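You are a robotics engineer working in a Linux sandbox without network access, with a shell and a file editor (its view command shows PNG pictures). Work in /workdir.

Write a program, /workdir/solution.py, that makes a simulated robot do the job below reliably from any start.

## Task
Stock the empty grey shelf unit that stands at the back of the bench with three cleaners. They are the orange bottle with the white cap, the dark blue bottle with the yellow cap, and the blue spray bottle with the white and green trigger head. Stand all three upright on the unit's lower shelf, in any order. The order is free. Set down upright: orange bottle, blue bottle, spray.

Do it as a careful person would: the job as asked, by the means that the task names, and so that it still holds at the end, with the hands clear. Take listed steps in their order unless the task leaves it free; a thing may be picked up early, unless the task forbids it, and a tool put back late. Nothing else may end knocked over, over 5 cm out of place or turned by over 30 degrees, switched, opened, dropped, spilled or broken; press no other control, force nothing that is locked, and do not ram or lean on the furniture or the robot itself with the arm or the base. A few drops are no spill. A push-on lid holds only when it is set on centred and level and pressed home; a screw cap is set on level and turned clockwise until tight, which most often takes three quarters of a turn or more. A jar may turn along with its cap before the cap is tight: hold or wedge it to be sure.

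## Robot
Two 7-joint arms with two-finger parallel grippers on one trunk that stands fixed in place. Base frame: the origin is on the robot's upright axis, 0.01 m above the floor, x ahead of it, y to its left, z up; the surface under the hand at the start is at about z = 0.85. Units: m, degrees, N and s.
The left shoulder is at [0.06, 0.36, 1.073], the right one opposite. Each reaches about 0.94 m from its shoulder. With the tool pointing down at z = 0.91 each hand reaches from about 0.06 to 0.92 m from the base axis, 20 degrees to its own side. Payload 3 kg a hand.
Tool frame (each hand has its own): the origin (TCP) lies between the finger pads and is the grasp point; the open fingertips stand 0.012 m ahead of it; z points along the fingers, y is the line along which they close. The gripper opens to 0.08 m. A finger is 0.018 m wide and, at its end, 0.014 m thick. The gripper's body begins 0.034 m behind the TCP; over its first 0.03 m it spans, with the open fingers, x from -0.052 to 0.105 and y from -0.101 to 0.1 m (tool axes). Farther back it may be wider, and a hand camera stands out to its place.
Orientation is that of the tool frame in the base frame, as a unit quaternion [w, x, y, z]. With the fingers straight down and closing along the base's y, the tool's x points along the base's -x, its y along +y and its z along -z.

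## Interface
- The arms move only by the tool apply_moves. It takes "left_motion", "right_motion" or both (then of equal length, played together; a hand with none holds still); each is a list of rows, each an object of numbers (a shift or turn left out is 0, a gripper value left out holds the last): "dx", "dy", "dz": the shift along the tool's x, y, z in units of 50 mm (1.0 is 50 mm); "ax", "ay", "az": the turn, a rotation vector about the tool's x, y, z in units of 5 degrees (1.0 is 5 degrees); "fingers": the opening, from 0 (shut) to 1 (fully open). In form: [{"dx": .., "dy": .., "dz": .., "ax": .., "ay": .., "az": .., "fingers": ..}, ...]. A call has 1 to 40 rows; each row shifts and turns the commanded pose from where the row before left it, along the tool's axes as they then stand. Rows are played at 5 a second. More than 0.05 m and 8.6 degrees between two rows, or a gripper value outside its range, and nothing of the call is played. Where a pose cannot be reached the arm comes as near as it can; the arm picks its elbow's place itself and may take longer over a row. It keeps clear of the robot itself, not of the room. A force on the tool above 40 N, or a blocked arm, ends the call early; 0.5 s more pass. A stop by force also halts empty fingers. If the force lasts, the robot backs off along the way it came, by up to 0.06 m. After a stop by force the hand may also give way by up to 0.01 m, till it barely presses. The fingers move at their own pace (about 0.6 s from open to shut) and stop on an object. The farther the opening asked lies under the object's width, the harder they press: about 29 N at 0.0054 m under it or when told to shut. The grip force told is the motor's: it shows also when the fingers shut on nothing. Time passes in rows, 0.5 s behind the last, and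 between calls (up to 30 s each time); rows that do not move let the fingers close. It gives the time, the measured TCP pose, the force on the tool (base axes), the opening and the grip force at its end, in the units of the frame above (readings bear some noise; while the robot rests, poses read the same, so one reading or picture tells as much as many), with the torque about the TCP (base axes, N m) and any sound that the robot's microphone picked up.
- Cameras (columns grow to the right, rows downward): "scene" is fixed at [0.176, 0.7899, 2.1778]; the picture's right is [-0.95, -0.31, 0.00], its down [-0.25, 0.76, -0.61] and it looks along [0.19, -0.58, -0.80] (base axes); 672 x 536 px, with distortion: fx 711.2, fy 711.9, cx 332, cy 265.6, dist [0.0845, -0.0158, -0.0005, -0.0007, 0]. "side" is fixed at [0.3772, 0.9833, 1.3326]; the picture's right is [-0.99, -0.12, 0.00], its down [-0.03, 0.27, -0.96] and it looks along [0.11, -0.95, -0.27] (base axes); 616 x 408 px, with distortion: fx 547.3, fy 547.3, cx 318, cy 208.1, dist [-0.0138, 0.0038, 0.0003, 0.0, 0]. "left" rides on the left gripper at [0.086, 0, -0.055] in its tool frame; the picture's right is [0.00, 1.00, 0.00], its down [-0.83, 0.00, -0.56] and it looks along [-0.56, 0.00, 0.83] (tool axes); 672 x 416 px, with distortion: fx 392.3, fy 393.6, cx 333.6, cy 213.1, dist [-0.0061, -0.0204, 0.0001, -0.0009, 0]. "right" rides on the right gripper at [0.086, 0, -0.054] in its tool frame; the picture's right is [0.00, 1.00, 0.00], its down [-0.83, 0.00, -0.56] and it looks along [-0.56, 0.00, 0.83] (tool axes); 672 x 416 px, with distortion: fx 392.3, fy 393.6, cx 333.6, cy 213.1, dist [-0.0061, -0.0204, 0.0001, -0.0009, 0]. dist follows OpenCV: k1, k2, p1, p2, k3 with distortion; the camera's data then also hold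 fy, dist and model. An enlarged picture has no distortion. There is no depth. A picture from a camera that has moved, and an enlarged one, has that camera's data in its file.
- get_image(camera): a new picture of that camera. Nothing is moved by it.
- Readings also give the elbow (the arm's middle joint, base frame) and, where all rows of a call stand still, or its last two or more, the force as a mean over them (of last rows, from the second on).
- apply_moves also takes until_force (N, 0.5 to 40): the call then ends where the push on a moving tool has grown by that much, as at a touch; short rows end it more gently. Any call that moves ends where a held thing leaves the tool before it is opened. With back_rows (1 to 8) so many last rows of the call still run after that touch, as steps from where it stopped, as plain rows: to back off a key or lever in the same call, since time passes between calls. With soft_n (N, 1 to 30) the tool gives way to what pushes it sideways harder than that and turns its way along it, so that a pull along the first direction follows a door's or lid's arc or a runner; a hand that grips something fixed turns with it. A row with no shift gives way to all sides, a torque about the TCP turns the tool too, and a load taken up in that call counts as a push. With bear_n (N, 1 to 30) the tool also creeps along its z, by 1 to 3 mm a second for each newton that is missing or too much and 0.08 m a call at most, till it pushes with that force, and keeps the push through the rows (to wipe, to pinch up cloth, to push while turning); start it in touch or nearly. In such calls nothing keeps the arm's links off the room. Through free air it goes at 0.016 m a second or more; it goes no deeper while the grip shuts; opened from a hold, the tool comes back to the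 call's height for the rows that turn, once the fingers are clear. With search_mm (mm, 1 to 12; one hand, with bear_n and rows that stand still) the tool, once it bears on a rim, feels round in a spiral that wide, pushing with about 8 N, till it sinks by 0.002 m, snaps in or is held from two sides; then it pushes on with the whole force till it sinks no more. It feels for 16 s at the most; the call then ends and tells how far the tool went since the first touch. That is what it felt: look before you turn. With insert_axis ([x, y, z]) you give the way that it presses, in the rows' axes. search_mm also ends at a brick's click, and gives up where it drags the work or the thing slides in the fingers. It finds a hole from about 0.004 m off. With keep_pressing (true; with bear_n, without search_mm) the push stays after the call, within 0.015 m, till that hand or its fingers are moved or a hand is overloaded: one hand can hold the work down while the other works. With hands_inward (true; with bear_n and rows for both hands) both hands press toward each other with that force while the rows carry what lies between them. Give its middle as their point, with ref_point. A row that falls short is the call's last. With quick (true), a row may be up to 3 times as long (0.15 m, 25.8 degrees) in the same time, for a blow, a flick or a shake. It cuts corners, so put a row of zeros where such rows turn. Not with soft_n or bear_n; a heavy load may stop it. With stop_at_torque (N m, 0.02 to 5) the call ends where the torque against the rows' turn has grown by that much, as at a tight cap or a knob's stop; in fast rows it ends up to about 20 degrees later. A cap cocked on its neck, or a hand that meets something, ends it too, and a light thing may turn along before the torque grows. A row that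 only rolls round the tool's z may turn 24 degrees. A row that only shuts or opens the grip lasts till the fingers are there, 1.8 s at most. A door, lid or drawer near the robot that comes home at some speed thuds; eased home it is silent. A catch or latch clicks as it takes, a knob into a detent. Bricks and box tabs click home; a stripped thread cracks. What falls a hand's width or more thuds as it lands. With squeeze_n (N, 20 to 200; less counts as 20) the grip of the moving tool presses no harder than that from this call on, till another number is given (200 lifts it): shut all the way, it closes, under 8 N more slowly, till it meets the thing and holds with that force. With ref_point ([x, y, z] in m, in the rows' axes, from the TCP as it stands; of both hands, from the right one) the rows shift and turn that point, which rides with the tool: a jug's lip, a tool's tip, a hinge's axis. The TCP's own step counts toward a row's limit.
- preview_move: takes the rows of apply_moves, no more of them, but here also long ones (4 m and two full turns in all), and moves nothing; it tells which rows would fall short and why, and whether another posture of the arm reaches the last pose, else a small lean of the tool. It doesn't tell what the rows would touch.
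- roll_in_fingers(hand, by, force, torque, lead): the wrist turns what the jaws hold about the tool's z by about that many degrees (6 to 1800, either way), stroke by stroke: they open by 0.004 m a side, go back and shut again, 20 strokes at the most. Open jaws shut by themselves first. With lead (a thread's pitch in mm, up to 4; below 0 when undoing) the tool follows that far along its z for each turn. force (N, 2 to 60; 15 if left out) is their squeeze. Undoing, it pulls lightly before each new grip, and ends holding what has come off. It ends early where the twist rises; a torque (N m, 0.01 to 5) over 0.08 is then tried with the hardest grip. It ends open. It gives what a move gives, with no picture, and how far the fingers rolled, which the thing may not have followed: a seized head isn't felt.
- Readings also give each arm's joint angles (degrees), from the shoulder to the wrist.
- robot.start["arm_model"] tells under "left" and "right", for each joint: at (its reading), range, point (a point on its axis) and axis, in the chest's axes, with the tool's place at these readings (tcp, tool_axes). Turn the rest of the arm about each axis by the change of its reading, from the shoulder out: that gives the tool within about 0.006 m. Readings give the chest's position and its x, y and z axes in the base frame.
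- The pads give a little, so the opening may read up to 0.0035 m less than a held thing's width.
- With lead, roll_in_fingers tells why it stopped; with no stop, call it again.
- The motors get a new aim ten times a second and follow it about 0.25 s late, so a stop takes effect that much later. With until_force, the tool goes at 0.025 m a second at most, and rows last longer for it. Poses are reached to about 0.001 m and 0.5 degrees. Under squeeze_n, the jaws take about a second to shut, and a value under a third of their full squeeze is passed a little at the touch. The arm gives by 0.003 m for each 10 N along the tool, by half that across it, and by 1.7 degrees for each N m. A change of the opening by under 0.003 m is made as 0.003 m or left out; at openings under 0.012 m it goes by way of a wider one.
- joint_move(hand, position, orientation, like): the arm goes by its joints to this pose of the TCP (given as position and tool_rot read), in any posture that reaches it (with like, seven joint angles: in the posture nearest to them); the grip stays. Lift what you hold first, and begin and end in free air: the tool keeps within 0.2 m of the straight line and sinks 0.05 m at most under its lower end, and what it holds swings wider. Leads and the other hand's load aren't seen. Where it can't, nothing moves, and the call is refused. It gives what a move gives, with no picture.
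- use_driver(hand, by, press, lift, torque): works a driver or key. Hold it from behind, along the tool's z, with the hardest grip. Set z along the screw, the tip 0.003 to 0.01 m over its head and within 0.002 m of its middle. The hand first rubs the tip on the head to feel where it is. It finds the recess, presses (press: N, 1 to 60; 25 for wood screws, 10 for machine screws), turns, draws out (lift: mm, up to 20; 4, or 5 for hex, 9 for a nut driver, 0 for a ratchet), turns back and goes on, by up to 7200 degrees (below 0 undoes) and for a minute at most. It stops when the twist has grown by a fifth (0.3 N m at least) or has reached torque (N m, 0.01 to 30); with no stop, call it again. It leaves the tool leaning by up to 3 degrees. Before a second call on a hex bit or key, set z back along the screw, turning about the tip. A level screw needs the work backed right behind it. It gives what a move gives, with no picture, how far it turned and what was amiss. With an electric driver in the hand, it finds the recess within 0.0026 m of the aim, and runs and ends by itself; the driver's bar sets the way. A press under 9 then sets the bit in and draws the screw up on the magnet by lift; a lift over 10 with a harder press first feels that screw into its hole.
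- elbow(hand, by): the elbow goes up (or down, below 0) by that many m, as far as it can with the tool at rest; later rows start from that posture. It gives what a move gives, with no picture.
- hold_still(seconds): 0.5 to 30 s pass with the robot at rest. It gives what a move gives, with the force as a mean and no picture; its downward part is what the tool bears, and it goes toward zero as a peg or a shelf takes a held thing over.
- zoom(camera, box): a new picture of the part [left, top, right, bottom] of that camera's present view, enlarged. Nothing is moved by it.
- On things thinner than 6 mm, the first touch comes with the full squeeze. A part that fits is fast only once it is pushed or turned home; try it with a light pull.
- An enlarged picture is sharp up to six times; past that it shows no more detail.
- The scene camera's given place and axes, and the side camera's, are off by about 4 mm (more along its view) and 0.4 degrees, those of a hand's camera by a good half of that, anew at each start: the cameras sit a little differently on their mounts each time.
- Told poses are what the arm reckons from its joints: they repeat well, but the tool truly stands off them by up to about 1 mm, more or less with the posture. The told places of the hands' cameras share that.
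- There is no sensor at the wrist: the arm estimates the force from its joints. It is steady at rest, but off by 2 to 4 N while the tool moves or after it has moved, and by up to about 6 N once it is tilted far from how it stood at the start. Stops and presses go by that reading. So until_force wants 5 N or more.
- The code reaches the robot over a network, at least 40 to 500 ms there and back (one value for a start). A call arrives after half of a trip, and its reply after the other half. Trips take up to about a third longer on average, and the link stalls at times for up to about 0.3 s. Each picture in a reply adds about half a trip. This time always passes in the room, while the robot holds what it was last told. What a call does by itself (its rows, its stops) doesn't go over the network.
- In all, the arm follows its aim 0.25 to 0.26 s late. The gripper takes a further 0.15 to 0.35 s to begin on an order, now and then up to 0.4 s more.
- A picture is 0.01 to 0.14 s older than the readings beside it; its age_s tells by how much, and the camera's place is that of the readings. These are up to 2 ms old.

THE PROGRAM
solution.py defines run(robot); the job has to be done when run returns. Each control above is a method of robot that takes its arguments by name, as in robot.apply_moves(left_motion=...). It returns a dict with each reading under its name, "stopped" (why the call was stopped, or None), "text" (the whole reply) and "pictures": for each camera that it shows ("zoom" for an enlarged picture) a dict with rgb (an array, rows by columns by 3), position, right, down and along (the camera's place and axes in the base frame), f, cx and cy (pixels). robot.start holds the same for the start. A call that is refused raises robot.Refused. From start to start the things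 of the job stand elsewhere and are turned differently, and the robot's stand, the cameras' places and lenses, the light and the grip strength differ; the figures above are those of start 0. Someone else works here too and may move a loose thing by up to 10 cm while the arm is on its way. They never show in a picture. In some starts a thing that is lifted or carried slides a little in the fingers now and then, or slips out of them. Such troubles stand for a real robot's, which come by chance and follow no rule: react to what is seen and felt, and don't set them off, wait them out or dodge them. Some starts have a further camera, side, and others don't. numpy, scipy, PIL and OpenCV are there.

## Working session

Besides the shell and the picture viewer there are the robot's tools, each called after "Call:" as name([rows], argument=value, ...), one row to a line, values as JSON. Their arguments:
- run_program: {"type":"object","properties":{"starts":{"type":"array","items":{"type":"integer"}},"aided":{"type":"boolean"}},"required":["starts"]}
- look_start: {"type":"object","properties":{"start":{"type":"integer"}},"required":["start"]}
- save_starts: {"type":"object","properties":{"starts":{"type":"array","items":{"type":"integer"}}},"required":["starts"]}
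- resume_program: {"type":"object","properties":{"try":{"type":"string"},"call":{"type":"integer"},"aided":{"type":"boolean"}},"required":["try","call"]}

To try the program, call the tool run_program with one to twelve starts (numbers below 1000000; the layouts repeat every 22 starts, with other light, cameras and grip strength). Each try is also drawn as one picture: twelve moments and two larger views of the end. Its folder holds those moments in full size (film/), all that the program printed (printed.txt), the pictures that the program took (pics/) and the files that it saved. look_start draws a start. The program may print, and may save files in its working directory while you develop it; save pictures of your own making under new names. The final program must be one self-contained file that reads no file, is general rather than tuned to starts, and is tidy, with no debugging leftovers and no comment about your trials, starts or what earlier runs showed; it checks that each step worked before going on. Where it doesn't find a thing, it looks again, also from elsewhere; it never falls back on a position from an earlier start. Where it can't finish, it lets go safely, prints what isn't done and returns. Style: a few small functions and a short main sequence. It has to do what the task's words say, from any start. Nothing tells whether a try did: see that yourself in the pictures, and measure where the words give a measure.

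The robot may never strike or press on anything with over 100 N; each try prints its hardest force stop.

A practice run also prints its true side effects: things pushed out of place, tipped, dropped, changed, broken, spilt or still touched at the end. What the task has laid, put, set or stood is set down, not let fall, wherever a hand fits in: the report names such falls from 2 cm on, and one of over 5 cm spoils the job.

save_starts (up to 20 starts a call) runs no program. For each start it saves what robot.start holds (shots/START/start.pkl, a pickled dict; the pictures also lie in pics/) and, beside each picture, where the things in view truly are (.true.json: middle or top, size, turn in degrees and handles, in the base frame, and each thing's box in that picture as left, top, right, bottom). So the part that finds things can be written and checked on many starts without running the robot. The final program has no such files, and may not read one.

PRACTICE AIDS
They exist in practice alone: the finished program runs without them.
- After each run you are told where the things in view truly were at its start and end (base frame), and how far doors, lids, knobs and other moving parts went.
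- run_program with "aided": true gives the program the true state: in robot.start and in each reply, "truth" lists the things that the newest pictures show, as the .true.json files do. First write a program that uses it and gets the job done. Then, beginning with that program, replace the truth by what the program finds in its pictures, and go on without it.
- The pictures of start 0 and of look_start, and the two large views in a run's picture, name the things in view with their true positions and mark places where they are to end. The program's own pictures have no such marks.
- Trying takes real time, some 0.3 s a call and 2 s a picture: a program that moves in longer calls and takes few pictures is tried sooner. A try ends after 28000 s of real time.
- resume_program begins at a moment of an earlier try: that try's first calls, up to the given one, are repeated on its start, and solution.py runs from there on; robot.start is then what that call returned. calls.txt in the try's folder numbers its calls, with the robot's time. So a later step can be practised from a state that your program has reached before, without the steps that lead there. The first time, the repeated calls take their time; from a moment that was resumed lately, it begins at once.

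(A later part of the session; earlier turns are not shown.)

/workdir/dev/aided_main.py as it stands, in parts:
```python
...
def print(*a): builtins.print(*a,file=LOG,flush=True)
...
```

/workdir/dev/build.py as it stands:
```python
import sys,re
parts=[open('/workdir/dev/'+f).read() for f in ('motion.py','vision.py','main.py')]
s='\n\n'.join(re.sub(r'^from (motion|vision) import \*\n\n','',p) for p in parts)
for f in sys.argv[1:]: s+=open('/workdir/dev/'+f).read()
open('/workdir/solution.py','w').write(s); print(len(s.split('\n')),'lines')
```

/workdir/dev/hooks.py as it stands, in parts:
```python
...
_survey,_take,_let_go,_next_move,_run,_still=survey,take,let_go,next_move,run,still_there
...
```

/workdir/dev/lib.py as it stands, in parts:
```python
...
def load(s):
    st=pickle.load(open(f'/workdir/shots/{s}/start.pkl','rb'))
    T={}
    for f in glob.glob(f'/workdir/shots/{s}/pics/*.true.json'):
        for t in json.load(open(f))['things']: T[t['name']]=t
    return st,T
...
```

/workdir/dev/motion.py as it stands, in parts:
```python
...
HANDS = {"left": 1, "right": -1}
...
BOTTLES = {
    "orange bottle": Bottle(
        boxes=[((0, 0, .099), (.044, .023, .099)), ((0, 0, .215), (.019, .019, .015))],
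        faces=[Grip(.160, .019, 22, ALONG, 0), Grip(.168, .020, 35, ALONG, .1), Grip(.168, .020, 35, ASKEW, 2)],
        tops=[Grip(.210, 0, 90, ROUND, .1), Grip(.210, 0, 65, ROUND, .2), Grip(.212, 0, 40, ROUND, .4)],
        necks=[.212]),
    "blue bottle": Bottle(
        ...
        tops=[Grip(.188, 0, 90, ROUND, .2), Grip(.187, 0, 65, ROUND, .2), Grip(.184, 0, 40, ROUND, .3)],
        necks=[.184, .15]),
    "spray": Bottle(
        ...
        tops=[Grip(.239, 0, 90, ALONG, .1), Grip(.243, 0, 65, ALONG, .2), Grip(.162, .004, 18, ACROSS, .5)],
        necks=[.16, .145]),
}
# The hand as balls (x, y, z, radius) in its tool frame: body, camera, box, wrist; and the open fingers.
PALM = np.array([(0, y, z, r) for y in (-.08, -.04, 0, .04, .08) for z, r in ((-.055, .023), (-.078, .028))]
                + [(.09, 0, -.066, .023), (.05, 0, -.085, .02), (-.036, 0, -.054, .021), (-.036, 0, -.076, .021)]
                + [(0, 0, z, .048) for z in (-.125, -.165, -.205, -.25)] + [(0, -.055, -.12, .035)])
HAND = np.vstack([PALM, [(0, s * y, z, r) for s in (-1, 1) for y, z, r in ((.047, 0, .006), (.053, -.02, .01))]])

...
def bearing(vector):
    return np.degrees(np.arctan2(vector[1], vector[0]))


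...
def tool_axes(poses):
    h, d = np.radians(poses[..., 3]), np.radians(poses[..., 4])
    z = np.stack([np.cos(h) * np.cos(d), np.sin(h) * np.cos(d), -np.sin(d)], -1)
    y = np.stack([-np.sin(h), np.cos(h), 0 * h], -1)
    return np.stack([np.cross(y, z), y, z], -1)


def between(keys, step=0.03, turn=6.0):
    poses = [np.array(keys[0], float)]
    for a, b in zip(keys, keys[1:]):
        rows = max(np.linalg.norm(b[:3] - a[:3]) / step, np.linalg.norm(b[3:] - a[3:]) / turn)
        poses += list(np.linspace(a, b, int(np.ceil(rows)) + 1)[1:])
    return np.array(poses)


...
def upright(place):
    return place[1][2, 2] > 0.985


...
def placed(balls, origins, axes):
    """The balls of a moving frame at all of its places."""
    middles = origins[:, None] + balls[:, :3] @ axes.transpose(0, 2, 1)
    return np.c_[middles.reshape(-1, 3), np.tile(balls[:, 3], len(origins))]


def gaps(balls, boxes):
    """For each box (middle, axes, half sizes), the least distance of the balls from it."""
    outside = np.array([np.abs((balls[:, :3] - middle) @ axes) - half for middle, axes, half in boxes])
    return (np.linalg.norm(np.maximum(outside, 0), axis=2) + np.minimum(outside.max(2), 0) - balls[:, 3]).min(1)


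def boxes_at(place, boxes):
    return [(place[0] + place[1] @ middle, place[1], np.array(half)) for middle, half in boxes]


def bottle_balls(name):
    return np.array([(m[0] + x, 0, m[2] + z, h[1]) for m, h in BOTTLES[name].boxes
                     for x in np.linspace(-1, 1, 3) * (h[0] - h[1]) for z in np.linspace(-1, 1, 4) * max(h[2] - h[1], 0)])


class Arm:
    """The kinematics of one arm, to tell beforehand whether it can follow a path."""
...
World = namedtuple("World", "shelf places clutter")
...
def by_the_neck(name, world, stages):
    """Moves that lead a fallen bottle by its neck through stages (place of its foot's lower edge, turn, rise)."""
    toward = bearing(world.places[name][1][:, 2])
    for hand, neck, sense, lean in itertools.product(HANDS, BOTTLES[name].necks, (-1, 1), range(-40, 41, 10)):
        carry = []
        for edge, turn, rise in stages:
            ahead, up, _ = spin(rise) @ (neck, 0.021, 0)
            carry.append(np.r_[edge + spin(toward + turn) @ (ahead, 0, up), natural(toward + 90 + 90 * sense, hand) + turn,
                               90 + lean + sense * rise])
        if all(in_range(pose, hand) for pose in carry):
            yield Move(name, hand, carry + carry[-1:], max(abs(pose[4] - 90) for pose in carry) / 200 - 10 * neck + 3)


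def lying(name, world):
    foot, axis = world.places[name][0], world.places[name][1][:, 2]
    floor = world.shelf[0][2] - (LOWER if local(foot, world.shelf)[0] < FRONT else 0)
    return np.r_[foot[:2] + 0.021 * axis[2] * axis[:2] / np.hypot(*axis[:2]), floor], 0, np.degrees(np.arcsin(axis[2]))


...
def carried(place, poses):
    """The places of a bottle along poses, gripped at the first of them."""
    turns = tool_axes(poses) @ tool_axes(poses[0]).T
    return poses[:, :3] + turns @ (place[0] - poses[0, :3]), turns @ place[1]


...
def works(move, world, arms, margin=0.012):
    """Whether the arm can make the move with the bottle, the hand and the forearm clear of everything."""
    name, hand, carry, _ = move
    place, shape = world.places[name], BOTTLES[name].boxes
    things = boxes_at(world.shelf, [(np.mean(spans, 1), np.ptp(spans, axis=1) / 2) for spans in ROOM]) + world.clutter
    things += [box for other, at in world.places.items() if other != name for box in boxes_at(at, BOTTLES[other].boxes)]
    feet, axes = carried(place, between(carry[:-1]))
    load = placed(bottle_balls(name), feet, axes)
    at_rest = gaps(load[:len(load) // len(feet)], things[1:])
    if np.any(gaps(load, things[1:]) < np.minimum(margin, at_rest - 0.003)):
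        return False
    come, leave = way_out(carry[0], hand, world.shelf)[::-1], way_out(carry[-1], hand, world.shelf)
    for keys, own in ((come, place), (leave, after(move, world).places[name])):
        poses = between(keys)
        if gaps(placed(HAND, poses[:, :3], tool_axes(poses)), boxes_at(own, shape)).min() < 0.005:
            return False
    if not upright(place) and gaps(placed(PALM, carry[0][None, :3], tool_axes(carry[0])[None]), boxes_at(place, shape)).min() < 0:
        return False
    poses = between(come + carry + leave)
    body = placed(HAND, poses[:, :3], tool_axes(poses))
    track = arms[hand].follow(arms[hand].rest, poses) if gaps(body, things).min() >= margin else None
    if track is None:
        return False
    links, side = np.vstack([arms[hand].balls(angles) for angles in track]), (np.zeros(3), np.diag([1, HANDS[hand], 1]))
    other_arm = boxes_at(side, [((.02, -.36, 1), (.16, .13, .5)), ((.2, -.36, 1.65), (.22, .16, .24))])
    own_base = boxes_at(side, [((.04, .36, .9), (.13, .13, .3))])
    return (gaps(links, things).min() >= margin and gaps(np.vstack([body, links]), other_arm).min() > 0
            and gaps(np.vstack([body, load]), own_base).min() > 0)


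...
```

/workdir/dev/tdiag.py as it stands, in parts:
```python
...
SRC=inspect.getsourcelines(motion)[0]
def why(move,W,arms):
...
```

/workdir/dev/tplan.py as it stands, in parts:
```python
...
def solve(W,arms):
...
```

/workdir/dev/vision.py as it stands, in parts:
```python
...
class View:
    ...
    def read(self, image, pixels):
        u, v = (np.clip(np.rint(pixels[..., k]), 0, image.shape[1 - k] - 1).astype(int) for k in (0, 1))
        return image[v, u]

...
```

```bash
cd /workdir/runs; for s in 17 1 7 6; do echo ==== $s; grep -v '^   c[0-9]' 017_start$s/log.txt | cut -c1-260; done; ls 017_start6
```

```text
==== 17
SURVEY c10 ev1 n=6 ora up [-496.  104.  -70.] err[-4. -1. -1.] -1 | blu up [-426. -292.  -70.] err[-2. -1. -1.] -2 | spr up [-348.  150.  -70.] err[-3. -1. -1.] 1 | box[-1. -0.]
MOVE spray left h-47>-125 d90>90 z1.105 cost 0.23 to [-270.   70.  -70.] 3s
   homed
   TOPPLING
   MOVED bathroom cleaner bottle [0.421, 0.129, 0.98] -30.0 -> [0.42, 0.126, 0.981] -26.0 1 t 46.7
SURVEY c37 ev3 n=6 ora up [-498.   99.  -70.] err[-4. -1. -1.] -1 | blu up [-427. -292.  -70.] err[-3. -1. -1.] -3 | spr FALLEN [-332.   76.  -44.] tilt 89 true 91 err[2. 4. 4.] | box[-1.  0.]
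MOVE blue bottle right h-64>-1 d35>35 z0.978 cost 1.14 to [-10.   0.   0.] 4s
   homed
SURVEY c65 ev5 n=6 ora up [-498.   99.  -70.] err[-4. -1. -1.] -1 | blu SHELF [-17.   1.   0.] err[-6. -1. -1.] 3 | spr FALLEN [-332.   76.  -44.] tilt 89 true 91 err[3. 4. 4.] | box[-0. -0.]
MOVE orange bottle left h-27>-47 d65>65 z1.076 cost 0.48 to [-200.    1.  -70.] 3s
SURVEY c88 ev7 n=6 ora up [-201.   -1.  -70.] err[-4. -0. -1.] 0 | blu SHELF [-17.   1.   0.] err[-6. -1. -1.] 2 | spr FALLEN [-333.   78.  -42.] tilt 90 true 91 err[1. 4. 4.] | box[-0. -1.]
MOVE orange bottle left h-47>-29 d22>22 z1.026 cost 0.23 to [-10. 126.   0.] 4s
   homed
SURVEY c112 ev9 n=6 ora SHELF [-24. 131.   0.] err[-6. -1. -1.] -0 | blu SHELF [-17.   1.   0.] err[-6. -1. -1.] 2 | spr FALLEN [-333.   77.  -42.] tilt 90 true 91 err[1. 4. 3.] | box[-2. -0.]
==== 1
SURVEY c10 ev1 n=6 ora up [-539.  178.  -70.] err[ 1.  1. -3.] 4 | blu up [-535.   82.  -70.] err[ 1. -0. -3.] -1 | spr up [-163.  -12.  -70.] err[ 3. -2. -3.] 1 | box[ 1. -4.]
MOVE spray right h11>59 d65>65 z1.096 cost 0.28 to [-200.  125.  -70.] 3s
   homed
   TOPPLING
SURVEY c36 ev3 n=6 ora up [-539.  178.  -70.] err[ 1.  1. -3.] 4 | blu up [-535.   81.  -70.] err[ 1. -0. -3.] 0 | spr FALLEN [-169.  100.  -49.] tilt 90 true 91 err[10. -1. -5.] | box[ 1. -2.]
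MOVE blue bottle left h67>-61 d65>65 z1.040 cost 0.91 to [-200.  125.  -70.] 4s
   homed
SURVEY c62 ev5 n=6 ora up [-538.  177.  -70.] err[ 1.  1. -3.] 2 | blu FALLEN [-152.  192.  -48.] tilt 90 true 90 err[ 1.  1. -4.] | spr FALLEN [-168.  100.  -48.] tilt 90 true 91 err[10. -1. -5.] | box[ 2. -3.]
MOVE blue bottle left h-65>-110 d90>91 z0.874 cost 1.18 to [-300.  200.  -48.] 3s
   homed
SURVEY c84 ev7 n=6 ora up [-539.  178.  -70.] err[ 1.  1. -3.] -1 | blu FALLEN [-313.  205.  -52.] tilt 90 true 90 err[ 2.  1. -8.] | spr FALLEN [-168.  100.  -48.] tilt 91 true 91 err[10. -0. -5.] | box[ 1. -3.]
MOVE blue bottle left h-107>-107 d70>157 z0.874 cost 1.50 to [-318.  188.  -69.] 1s
   homed
SURVEY c108 ev9 n=6 ora up [-538.  177.  -70.] err[ 1.  1. -3.] 1 | blu up [-317.  183.  -70.] err[ 2. -0. -3.] 2 | spr FALLEN [-169.   99.  -47.] tilt 91 true 91 err[10. -1. -5.] | box[ 2. -2.]
MOVE blue bottle left h-12>-61 d65>65 z1.040 cost 0.78 to [-200.  125.  -70.] 5s
   homed
SURVEY c131 ev11 n=6 ora up [-539.  178.  -70.] err[ 1.  1. -3.] -1 | blu FALLEN [-210.  156.  -29.] tilt 92 true 90 err[ 1.  0. -4.] | spr FALLEN [-165.  100.  -48.] tilt 91 true 91 err[10. -0. -6.] | box[ 2. -3.]
MOVE orange bottle right h-5>3 d22>22 z1.013 cost 0.92 to [-10. 125.   0.] 7s
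   homed
SURVEY c157 ev13 n=6 ora SHELF [ -5. 125.   0.] err[ 5. -1. -3.] 1 | blu FALLEN [-210.  156.  -29.] tilt 91 true 90 err[ 1.  0. -3.] | spr FALLEN [-165.  100.  -48.] tilt 91 true 91 err[10. -0. -6.] | box[ 2. -2.]
==== 7
SURVEY c10 ev1 n=6 ora up [-495.  125.  -70.] err[-1. -2. -4.] -0 | blu up [-600.   17.  -70.] err[-0. -2. -4.] -1 | spr up [-289.  -85.  -70.] err[ 1. -0. -4.] -0 | box[0. 1.]
MOVE spray right h93>41 d90>90 z1.091 cost 0.19 to [-200.    0.  -70.] 3s
   homed
   TOPPLING
SURVEY c36 ev3 n=6 ora up [-495.  125.  -70.] err[-0. -2. -4.] 0 | blu up [-600.   17.  -70.] err[-0. -2. -4.] 4 | spr FALLEN [-183.  -23.  -42.] tilt 91 true 91 err[-8. -3. -2.] | box[ 1. -1.]
MOVE orange bottle left h-92>-61 d22>22 z1.012 cost 0.55 to [-200.    0.  -70.] 5s
   homed
SURVEY c60 ev5 n=6 ora FALLEN [-179.   26.  -42.] tilt 91 true 90 err[-1. -3. -2.] | blu up [-599.   17.  -70.] err[-0. -2. -4.] -1 | spr FALLEN [-184.  -23.  -41.] tilt 91 true 91 err[-8. -2. -1.] | box[ 1. -1.]
MOVE blue bottle left h10>-5 d35>35 z0.964 cost 1.09 to [-10.   0.   0.] 5s
   homed
SURVEY c87 ev7 n=6 ora FALLEN [-179.   26.  -43.] tilt 91 true 90 err[-0. -3. -2.] | blu SHELF [-12.  -1.   0.] err[-3. -1. -4.] 2 | spr FALLEN [-185.  -23.  -42.] tilt 91 true 91 err[-8. -3. -1.] | box[ 1. -1.]
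==== 6
SURVEY c10 ev1 n=6 ora up [-479.  122.  -70.] err[ 1. -3.  1.] 5 | blu up [-562.   46.  -70.] err[ 1. -3.  1.] 13 | spr up [-389. -259.  -70.] err[-0. -4.  1.] 1 | box[ 2. -3.]
MOVE orange bottle left h-79>-57 d65>65 z1.062 cost 0.24 to [-200.   -0.  -70.] 3s
   homed
   TOPPLING
SURVEY c37 ev3 n=6 ora FALLEN [-259.  -26.  -45.] tilt 91 true 90 err[ 1. -5.  1.] | blu up [-562.   45.  -70.] err[ 1. -3.  1.] 14 | spr up [-389. -259.  -70.] err[-0. -4.  1.] 1 | box[ 1. -4.]
MOVE spray right h-21>-39 d65>65 z1.095 cost 0.73 to [-200.   -0.  -70.] 4s
   homed
   MOVED bathroom cleaner bottle [0.701, 0.072, 0.875] 152.0 -> [0.684, 0.082, 0.875] 124.0 90 t 90.8
SURVEY c61 ev5 n=6 ora FALLEN [-315.   25.  -44.] tilt 91 true 90 err[ 0. -5.  2.] | blu up [-562.   45.  -70.] err[ 1. -3.  1.] 13 | spr FALLEN [-241.  -11.  -44.] tilt 75 true 74 err[4. 2. 4.] | box[ 1. -4.]
MOVE blue bottle right h70>45 d65>65 z1.040 cost 0.74 to [-200.    0.  -70.] 4s
   homed
   MOVED bathroom cleaner bottle [0.684, 0.082, 0.875] 124.0 -> [0.671, 0.092, 0.875] 143.0 90 t 136.2
SURVEY c85 ev7 n=6 ora FALLEN [-301.    6.  -45.] tilt 91 true 90 err[ 1. -6.  1.] | blu FALLEN [-122.    1.  -46.] tilt 91 true 90 err[ 3. -5.  0.] | spr FALLEN [-240.  -11.  -45.] tilt 74 true 74 err[4. 1. 5.] | box[ 1. -3.]
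calls.txt
ev01_survey.pkl
ev02_close.pkl
ev03_survey.pkl
ev04_close.pkl
ev05_survey.pkl
ev06_close.pkl
ev07_survey.pkl
film
film.png
log.txt
pics
printed.txt
solution.py
```

```bash
cd /workdir/dev; cat ev.py; echo ------; cat tfall.py; echo ------; cat t6.py; echo -----; cat tdiag.py; echo ----; cat tplan.py; echo ----; cat tpert.py; echo ---; cat truthw.py; nproc; free -m
```

```text
import pickle,glob,sys
from vision import *
from truthw import NAMES
def loadev(f):
    e=pickle.load(open(f,'rb'))
    P=[({**p,'rgb':cv2.imdecode(p['rgb'],1)},w) for p,w in e['views']]; e['views']=[View(p,w) for p,w in P]
    for v,(p,w) in zip(e['views'],P): v.rgb=p['rgb']/w
    return e
def true_place(e,n):
    t=e['truth'][NAMES[n]]; R=spin(t['yaw']); p=np.array([*t['centre'][:2],t['foot_top_z'][0]])
    return (p+(R[:,0]*0.0085 if n=='spray' else 0),R)
def crop(v,name,places,size=260,half=0.14):
    c=places[0][0]+places[0][1][:,2]*0.12; u=v.project(c); s=max(v.f/np.linalg.norm(c-v.position)*half,20)
    k=size/(2*s); M=np.array([[-k,0,size/2+k*u[0]],[0,-k,size/2+k*u[1]]])
    im=cv2.warpAffine(np.clip(v.rgb*200,0,255).astype(np.uint8)[:,:,::-1],M,(size,size),flags=cv2.INTER_CUBIC).copy()
    for pl,col in zip(places,[(0,255,0),(255,0,255),(0,255,255)]):
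        for _,sec in PARTS[name]:
            px=v.project(pl[0]+rings(sec)@pl[1].T)@M[:,:2].T+M[:,2]
            cv2.polylines(im,[np.rint(cv2.convexHull(np.clip(px,-3000,3000).astype(np.float32))*16).astype(np.int32)],True,col,1,cv2.LINE_AA,4)
    return im
def sheet(rows,out='/workdir/dev/a.png'):
    w=max(len(r) for r in rows); cv2.imwrite(out,np.vstack([np.hstack(r+[r[0]*0]*(w-len(r))) for r in rows]))
------
import sys
from tplan import *
def fallen(seed):
    rng=np.random.default_rng(seed); st,T=load(seed%22); W=World(*world(T))
    n=list(W.places)[rng.choice([0,1,2,2])]
    while True:
        p=W.places[n]
        if rng.random()<0.6: p=(W.shelf[0]+W.shelf[1]@(rng.choice([-.2,-.2,-.27]),rng.uniform(-.14,.14),-LOWER),spin(rng.choice([-1,1])*rng.uniform(30,65)))
        toward=bearing(p[1][:,1])+rng.choice([0,180])+rng.normal(0,25); foot=p[0]+spin(toward)@(0.025,0,0.023)
        others=[b for o,a in W.places.items() if o!=n for b in boxes_at(a,BOTTLES[o].boxes)]+W.clutter+boxes_at(W.shelf,[(np.mean(s,1),np.ptp(s,axis=1)/2) for s in ROOM[2:]])
        board=boxes_at(W.shelf,[(np.mean(s,1),np.ptp(s,axis=1)/2) for s in ROOM[1:2]])
        for rise in range(0,50):
            z=spin(toward)@(np.cos(np.radians(rise)),0,np.sin(np.radians(rise))); x=spin(toward)[:,1]; A=np.c_[x,np.cross(z,x),z]
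            B=placed(bottle_balls(n),foot[None],A[None])
            if gaps(B,board).min()>0: break
        x,y,_=local(foot+0.15*z,W.shelf)
        if x>-0.64 and y<0.32 and gaps(B,others).min()>0.0: break
    return st,W._replace(places={**W.places,n:(foot,A)}),n,toward,rise
if __name__=='__main__':
  for seed in range(*map(int,sys.argv[1:])):
    st,W,n,toward,rise=fallen(seed); arms={h:Arm(st,h) for h in HANDS}; t0=time.time(); res=[]
    for W1 in (W,W._replace(places={n:W.places[n]})):
        m=raising(n,W1,arms); k='UP'
        if not m: m=dragging(n,W1,arms); k='DRAG'
        res.append(f"{k} {m.hand} h{m.carry[0][3]:.0f}>{m.carry[-1][3]:.0f} d{m.carry[0][4]:.0f}>{m.carry[-1][4]:.0f}" if m else 'NONE')
        if m: break
    print(seed,n[:3],local(W.places[n][0],W.shelf)[:2].round(2),round(wrap(toward)),rise,*res,f'{time.time()-t0:.0f}s',flush=True)
------
from tdiag import *
from tfall import fallen
for seed in map(int,sys.argv[1:]):
    st,W,n,toward,rise=fallen(seed); arms={h:Arm(st,h) for h in HANDS}; W=W._replace(places={n:W.places[n]})
    edge,_,rise=lying(n,W); R=collections.defaultdict(list)
    for m in by_the_neck(n,W,[(edge,0,r) for r in np.linspace(rise,87,7)]):
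        R[m.hand,round(m.carry[0][3]),round(m.carry[-1][2]-edge[2],2)].append(f'{m.carry[0][4]:.0f}:{why(m,W,arms)}')
    print(seed,n,edge.round(2),round(wrap(toward)))
    for k,v in R.items(): print('  ',k[0],k[1],k[2],*v)
-----
import sys,inspect,collections
from lib import load
import motion
from motion import *
from truthw import world
SRC=inspect.getsourcelines(motion)[0]
def why(move,W,arms):
    res={}
    def tracer(frame,event,arg):
        if frame.f_code.co_name not in('works','follow'): return None
        frame.f_trace_lines=False
        def loc(fr,ev,a):
            if ev=='return':
                L=fr.f_locals
                if fr.f_code.co_name=='follow':
                    if a is None: res['ik']=('reach' if 'room' not in L or np.linalg.norm(L['error'])>=0.002 or L['room'].min()>=6 else 'j%d'%(L['room'].argmin()+1))+'@%d'%(10*len(L['track'])//len(L['poses']))
                elif a: res['r']='OK'
                elif 'ik' in res: res['r']=res['ik']
                elif 'links' in L: g=gaps(L['links'],L['things']); res['r']='links%d %.0f'%(g.argmin(),g.min()*1000) if g.min()<L['margin'] else 'otherarm' if gaps(np.vstack([L['body'],L['links']]),L['other_arm']).min()<=0 else 'base'
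                elif 'body' in L: g=gaps(L['body'],L['things']); res['r']='body%d %.0f'%(g.argmin(),g.min()*1000)
                elif 'come' in L: res['r']='own' if 'upright' not in SRC[fr.f_lineno-2] else 'palm'
                else: res['r']='load%d'%(1+(gaps(L['load'],L['things'][1:])-np.minimum(L['margin'],L['at_rest']-.003)).argmin())
            return loc
        return loc
    sys.settrace(tracer); works(move,W,arms); sys.settrace(None); return res['r']
if __name__=='__main__':
    st,T=load(int(sys.argv[1])); W=World(*world(T)); arms={h:Arm(st,h) for h in HANDS}
    for n in sys.argv[2:]:
        print(n,local(W.places[n][0],W.shelf))
        for hand in HANDS:
            for g in BOTTLES[n].faces+BOTTLES[n].tops:
                for take in [t for t in (grip_pose(W.places[n][0],natural(bearing(W.places[n][1][:,0])+a,hand),g) for a in g.headings) if in_range(t,hand)]:
                    print(' ',hand,g.height,g.dip,round(take[3]),why(Move(n,hand,[take,shifted(take,LOW*UP),take],0),W,arms))
----
import sys,time
from lib import load
from motion import *
from truthw import world
def solve(W,arms):
    out=[]; t0=time.time(); ok=False
    while len(out)<10:
        if all(shelved(p,W.shelf) for p in W.places.values()): ok=True; break
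        m=next_move(W,arms)
        if not m: out.append('FAIL'); break
        up=upright(W.places[m.name]); W=after(m,W); c=m.carry; p=W.places[m.name]
        out.append(f"{m.name[:3]}/{m.hand[0]}/{'S%.2f'%local(p[0],W.shelf)[1] if shelved(p,W.shelf) else 'sh' if up else 'UP' if upright(p) else 'DRAG'} h{c[0][3]:.0f}>{c[-1][3]:.0f} d{c[0][4]:.0f}{'' if up else '>%.0f'%c[-1][4]}{' HIGH' if m.cost>5 else ' ASKEW' if m.cost>2 else ''}")
    return ok,len(out),f'{time.time()-t0:.0f}s '+' | '.join(out)
if __name__=='__main__':
  for s in map(int,sys.argv[1:]):
    st,T=load(s); print(s,*solve(World(*world(T)),{h:Arm(st,h) for h in HANDS})[1:],flush=True)
----
import sys
from tplan import *
def perturbed(seed):
    rng=np.random.default_rng(seed); st,T=load(seed%22); W=World(*world(T))
    while True:
        n=list(W.places)[rng.integers(3)]; p=W.places[n]
        q=(p[0]+spin(rng.uniform(0,360))@(rng.uniform(.05,.1),0,0), p[1]@spin(rng.uniform(-25,25)))
        x,y,_=local(q[0],W.shelf)
        others=[b for o,a in W.places.items() if o!=n for b in boxes_at(a,BOTTLES[o].boxes)]+W.clutter+boxes_at(W.shelf,[(np.mean(s,1),np.ptp(s,axis=1)/2) for s in ROOM[1:]])
        if x>-0.61 and y<0.29 and gaps(placed(bottle_balls(n),q[0][None],q[1][None]),others).min()>0.02: break
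    return st,W._replace(places={**W.places,n:q}),n
if __name__=='__main__':
  for seed in range(*map(int,sys.argv[1:])):
    st,W,n=perturbed(seed); ok,k,t=solve(W,{h:Arm(st,h) for h in HANDS})
    print(seed,'OK' if ok else 'BAD',k,n,local(W.places[n][0],W.shelf)[:2].round(2),round(bearing(W.places[n][1][:,0])),t if not ok or 'HIGH' in t or 'ASK' in t else t.split()[0],flush=True)
---
import numpy as np
from motion import spin,UP
NAMES={'orange bottle':'bathroom cleaner bottle','blue bottle':'toilet gel bottle','spray':'glass cleaner spray'}
def heading_of(R): return np.degrees(np.arctan2(R[1,0],R[0,0]))
def world(T):
    s=T['lower display shelf']; shelf=(np.array(s['top']),spin(s['yaw']+90))
    places={}
    for n,m in NAMES.items():
        t=T[m]; R=spin(t['yaw']); p=np.array([*t['centre'][:2],t['foot_top_z'][0]])
        if n=='spray': p=p+R[:,0]*0.0085
        places[n]=(p,R)
    b=T['boxed bulb']
    return shelf,places,[(np.array(b['centre']),spin(b['yaw']),np.array(b['size'])/2)]
2
               total        used        free      shared  buff/cache   available
Mem:            3984         351        3287          13         567        3633
Swap:              0           0           0
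```

View /workdir/runs/017_start17/film.png

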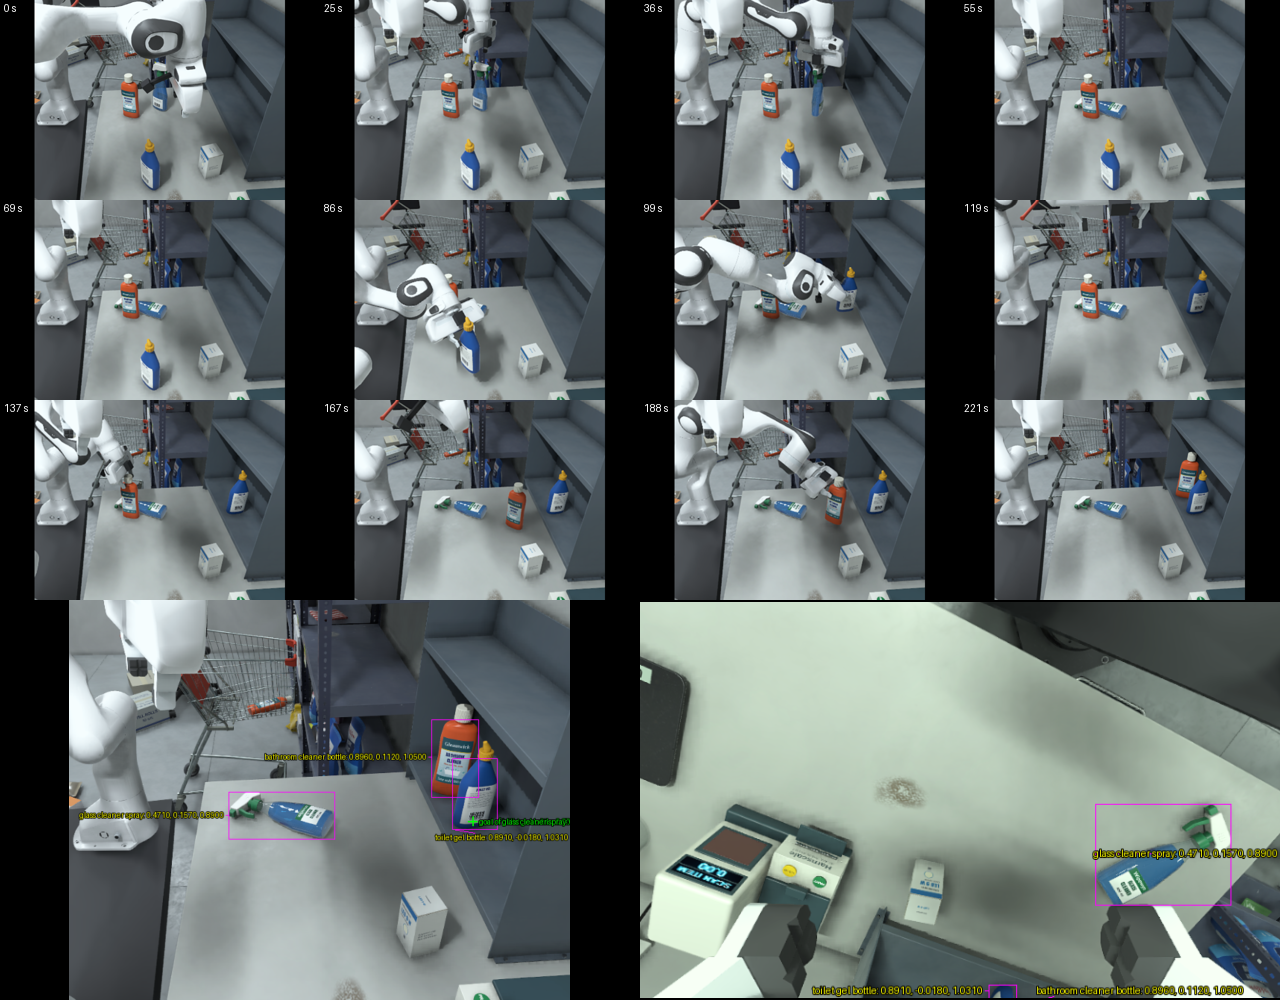

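```bash
cd /workdir/dev; cat > t7.py <<'E'
import pickle
from tdiag import *
run,ev=sys.argv[1:3]
e=pickle.load(open(f'/workdir/runs/{run}/ev{ev}_survey.pkl','rb')); W=World(*e['world']); st,T=load(int(run.split('start')[1])%22); arms={h:Arm(st,h) for h in HANDS}
for n in W.places:
  if not upright(W.places[n]):
    edge,_,rise=lying(n,W); R=collections.defaultdict(list)
    print(n,edge.round(3),rise,bearing(W.places[n][1][:,2]),W.places[n][1].round(2))
    for m in by_the_neck(n,W,[(edge,0,r) for r in np.linspace(rise,87,7)]):
        R[m.hand,round(m.carry[0][3]),round(m.carry[-1][2]-edge[2],2)].append(f'{m.carry[0][4]:.0f}:{why(m,W,arms)}')
    for k,v in R.items(): print('  ',k[0],k[1],k[2],*v)
    R=collections.defaultdict(list)
    for m in by_the_neck(n,W,[(edge,0,rise),(edge,0,rise+5),(edge,0,rise)]):
        R[m.hand,round(m.carry[0][3])].append(f'{m.carry[0][4]:.0f}:{why(m,W,arms)}')
    for k,v in R.items(): print('  lift',k[0],k[1],*v)
E
export OMP_NUM_THREADS=1; python t7.py 017_start17 09; python t7.py 017_start7 03
```

```text
spray [0.577 0.086 0.866] -0.11794324439847623 144.80060156875803 [[ 0.57  0.06 -0.82]
 [ 0.81  0.08  0.58]
 [ 0.1  -0.99 -0.  ]]
   left -35 0.16 50:palm 60:palm 70:palm 80:palm 90:palm 100:palm 110:palm 120:palm 130:palm
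   left -35 0.15 50:palm 60:palm 70:palm 80:palm 90:palm 100:palm 110:palm 120:palm 130:palm
   right -35 0.16 50:palm 60:palm 70:palm 80:palm 90:palm 100:palm 110:palm 120:palm 130:palm
   right -35 0.15 50:palm 60:palm 70:palm 80:palm 90:palm 100:palm 110:palm 120:palm 130:palm
  lift left -35 50:palm 60:palm 70:palm 80:palm 90:palm 100:palm 110:palm 120:palm 130:palm 50:palm 60:palm 70:palm 80:palm 90:palm 100:palm 110:palm 120:palm 130:palm
  lift right -35 50:palm 60:palm 70:palm 80:palm 90:palm 100:palm 110:palm 120:palm 130:palm 50:palm 60:palm 70:palm 80:palm 90:palm 100:palm 110:palm 120:palm 130:palm
spray [ 0.688 -0.06   0.852] -1.4210495628097983 -77.88922785871728 [[-0.98  0.03  0.21]
 [-0.21  0.03 -0.98]
 [-0.04 -1.   -0.02]]
   left -78 0.16 51:own 61:palm 71:palm 81:palm 91:palm 101:palm 111:palm 121:palm 131:palm
   left -78 0.15 51:own 61:palm 71:palm 81:palm 91:palm 101:palm 111:palm 121:palm 131:palm
   right 102 0.16 49:palm 59:palm 69:palm 79:palm 89:palm 99:palm 109:palm 119:palm 129:palm
   right 102 0.15 49:palm 59:palm 69:palm 79:palm 89:palm 99:palm 109:palm 119:palm 129:palm
  lift left -78 51:own 61:palm 71:palm 81:palm 91:palm 101:palm 111:palm 121:palm 131:palm 51:own 61:palm 71:palm 81:palm 91:palm 101:palm 111:palm 121:palm 131:palm
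  lift right 102 49:palm 59:palm 69:palm 79:palm 89:palm 99:palm 109:palm 119:palm 129:palm 49:palm 59:palm 69:palm 79:palm 89:palm 99:palm 109:palm 119:palm 129:palm
```

```bash
cd /workdir/dev; cat > t8.py <<'E'
from motion import *
for n,b in BOTTLES.items():
  for neck in b.necks:
    for sense in (-1,1):
      place=(np.array([0,0,0.0]),np.c_[[0,1,0],[0,0,1],[1,0,0]].astype(float))
      out=[]
      for lean in range(-50,51,10):
        pose=np.array([neck,0,0,90+90*sense,90+lean*sense],float)
        g=gaps(placed(PALM,pose[None,:3],tool_axes(pose)[None]),boxes_at(place,b.boxes)).min()
        f=placed(HAND,pose[None,:3],tool_axes(pose)[None]); f=(f[:,2]-f[:,3]).min()+.021
        out.append(f'{lean}:{g*1000:.0f}/{f*1000:.0f}')
      print(n,neck,sense,*out)
E
python t8.py
```

```text
orange bottle 0.212 -1 -50:6/7 -40:6/15 -30:7/15 -20:10/15 -10:12/15 0:12/15 10:3/15 20:-15/15 30:-34/10 40:-39/-9 50:-27/-29
orange bottle 0.212 1 -50:6/-29 -40:6/-9 -30:7/10 -20:10/15 -10:12/15 0:10/15 10:3/15 20:-6/15 30:-15/15 40:-26/15 50:-37/7
blue bottle 0.184 -1 -50:-1/7 -40:3/15 -30:8/15 -20:9/15 -10:12/15 0:16/15 10:3/15 20:-15/15 30:-34/10 40:-39/-9 50:-27/-29
blue bottle 0.184 1 -50:-1/-29 -40:3/-9 -30:9/10 -20:13/15 -10:15/15 0:11/15 10:3/15 20:-6/15 30:-15/15 40:-26/15 50:-37/7
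blue bottle 0.15 -1 -50:-22/7 -40:-19/15 -30:-8/15 -20:1/15 -10:10/15 0:11/15 10:3/15 20:-15/15 30:-34/10 40:-39/-9 50:-27/-29
blue bottle 0.15 1 -50:-4/-29 -40:3/-9 -30:9/10 -20:13/15 -10:14/15 0:10/15 10:3/15 20:-6/15 30:-15/15 40:-26/15 50:-37/7
spray 0.16 -1 -50:-30/7 -40:-19/15 -30:-8/15 -20:1/15 -10:6/15 0:8/15 10:2/15 20:-16/15 30:-35/10 40:-40/-9 50:-28/-29
spray 0.16 1 -50:-20/-29 -40:-10/-9 -30:-10/10 -20:-5/15 -10:7/15 0:8/15 10:2/15 20:-7/15 30:-16/15 40:-27/15 50:-38/7
spray 0.145 -1 -50:-30/7 -40:-19/15 -30:-8/15 -20:-5/15 -10:2/15 0:8/15 10:2/15 20:-16/15 30:-35/10 40:-40/-9 50:-28/-29
spray 0.145 1 -50:-20/-29 -40:-25/-9 -30:-25/10 -20:-8/15 -10:7/15 0:8/15 10:2/15 20:-7/15 30:-16/15 40:-27/15 50:-38/7
```

```bash
cd /workdir/dev; cp motion.py motion_v017.py; python - <<'E'
s=open('motion.py').read()
def rep(a,b):
    global s
    assert s.count(a)==1,a
    s=s.replace(a,b)
rep("necks=[.212])","necks=[(.212, dip) for dip in (40, 30, 20, 10, 0, -10)])")
rep("necks=[.184, .15])","necks=[(.184, dip) for dip in (40, 30, 20, 10, 0, -10)] + [(.15, 15), (.15, 0)])")
rep("necks=[.16, .145])","necks=[(.16, dip) for dip in (15, 8, 0, -10)] + [(.145, 8), (.145, 0), (.145, -10)])")
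rep("""    for hand, neck, sense, lean in itertools.product(HANDS, BOTTLES[name].necks, (-1, 1), range(-40, 41, 10)):""",
"""    for hand, (neck, dip), sense in itertools.product(HANDS, BOTTLES[name].necks, (-1, 1)):""")
rep("90 + lean + sense * rise]","90 + sense * (rise - dip)]")
rep("""    if not upright(place) and gaps(placed(PALM, carry[0][None, :3], tool_axes(carry[0])[None]), boxes_at(place, shape)).min() < 0:
        return False
""","")
rep("""    feet, axes = carried(place, between(carry[:-1]))
    load = placed(bottle_balls(name), feet, axes)
    at_rest = gaps(load[:len(load) // len(feet)], things[1:])
    if np.any(gaps(load, things[1:]) < np.minimum(margin, at_rest - 0.003)):
        return False
""","""    for keys, near in ((carry[:-1], things[1:2]), (carry, things[2:])):
        feet, axes = carried(place, between(keys))
        load = placed(bottle_balls(name), feet, axes)
        at_rest = gaps(load[:len(load) // len(feet)], near)
        if np.any(gaps(load, near) < np.minimum(margin, at_rest - 0.003)):
            return False
""")
rep("""PALM = np.array([(0, y, z, r) for y in (-.08, -.04, 0, .04, .08) for z, r in ((-.055, .023), (-.078, .028))]
                + [(.09, 0, -.066, .023), (.05, 0, -.085, .02), (-.036, 0, -.054, .021), (-.036, 0, -.076, .021)]
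                + [(0, 0, z, .048) for z in (-.125, -.165, -.205, -.25)] + [(0, -.055, -.12, .035)])
HAND = np.vstack([PALM, [(0, s * y, z, r) for s in (-1, 1) for y, z, r in ((.047, 0, .006), (.053, -.02, .01))]])""",
"""HAND = np.array([(0, y, z, r) for y in (-.08, -.04, 0, .04, .08) for z, r in ((-.055, .023), (-.078, .028))]
                + [(.09, 0, -.066, .023), (.05, 0, -.085, .02), (-.036, 0, -.054, .021), (-.036, 0, -.076, .021)]
                + [(0, 0, z, .048) for z in (-.125, -.165, -.205, -.25)] + [(0, -.055, -.12, .035)]
                + [(0, s * y, z, r) for s in (-1, 1) for y, z, r in ((.047, 0, .006), (.053, -.02, .01))])""")
open('motion.py','w').write(s)
s=open('tdiag.py').read()
s=s.replace("res['r']='own' if 'upright' not in SRC[fr.f_lineno-2] else 'palm'","res['r']='own'").replace("(1+(gaps(L['load'],L['things'][1:])","((1 if len(L['near'])==1 else 2)+(gaps(L['load'],L['near'])")
open('tdiag.py','w').write(s)
E
cat > t9.py <<'E'
import pickle
from tplan import *
for a in sys.argv[1:]:
    run,ev=a.split(':')
    e=pickle.load(open(f'/workdir/runs/{run}/ev{ev}_survey.pkl','rb')); W=World(*e['world']); st,T=load(int(run.split('start')[1])%22); arms={h:Arm(st,h) for h in HANDS}
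    print(a,*solve(W,arms),flush=True)
E
export OMP_NUM_THREADS=1; python t7.py 017_start17 09; (python t9.py 017_start17:03 017_start1:03 & python t9.py 017_start7:03 017_start6:03; wait)
```

```text
spray [0.577 0.086 0.866] -0.11794324439847623 144.80060156875803 [[ 0.57  0.06 -0.82]
 [ 0.81  0.08  0.58]
 [ 0.1  -0.99 -0.  ]]
   left -35 0.16 75:body2 -71 82:body2 -78 90:body2 -70 100:body2 -60
   left -35 0.15 82:body2 -79 90:body2 -70 100:body2 -60
   right -35 0.16 75:body2 -71 82:body2 -78 90:body2 -70 100:body2 -61
   right -35 0.15 82:body2 -79 90:body2 -71 100:body2 -61
  lift left -35 75:OK 82:OK 90:OK 100:OK 82:OK 90:OK 100:OK
  lift right -35 75:j7@3 82:j7@4 90:otherarm 100:OK 82:j7@4 90:OK 100:OK
017_start7:03 False 4 14s ora/l/sh h-92>-121 d90 | ora/r/S-0.00 h59>33 d22 | blu/l/S0.12 h15>-5 d35 | FAIL
017_start17:03 True 8 48s blu/r/S0.00 h-64>-1 d35 | ora/l/sh h-27>-47 d65 | spr/l/DRAG h-36>-36 d91>91 | spr/r/UP h-36>-36 d83>169 | ora/l/sh h-47>-65 d65 | ora/l/S0.12 h-65>-29 d22 | spr/l/sh h47>0 d90 | spr/r/S-0.13 h0>-1 d35
017_start1:03 False 4 12s blu/l/sh h67>59 d90 | blu/r/S0.13 h59>33 d35 | ora/r/S0.00 h-0>3 d22 | FAIL
017_start6:03 False 5 77s blu/l/sh h-109>-57 d90 | blu/r/S0.00 h-57>7 d22 | spr/r/sh h-21>98 d90 | spr/l/S0.13 h-82>-11 d35 | FAIL
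```

```bash
cd /workdir/dev; python build.py hooks.py
```

```text
813 lines
```

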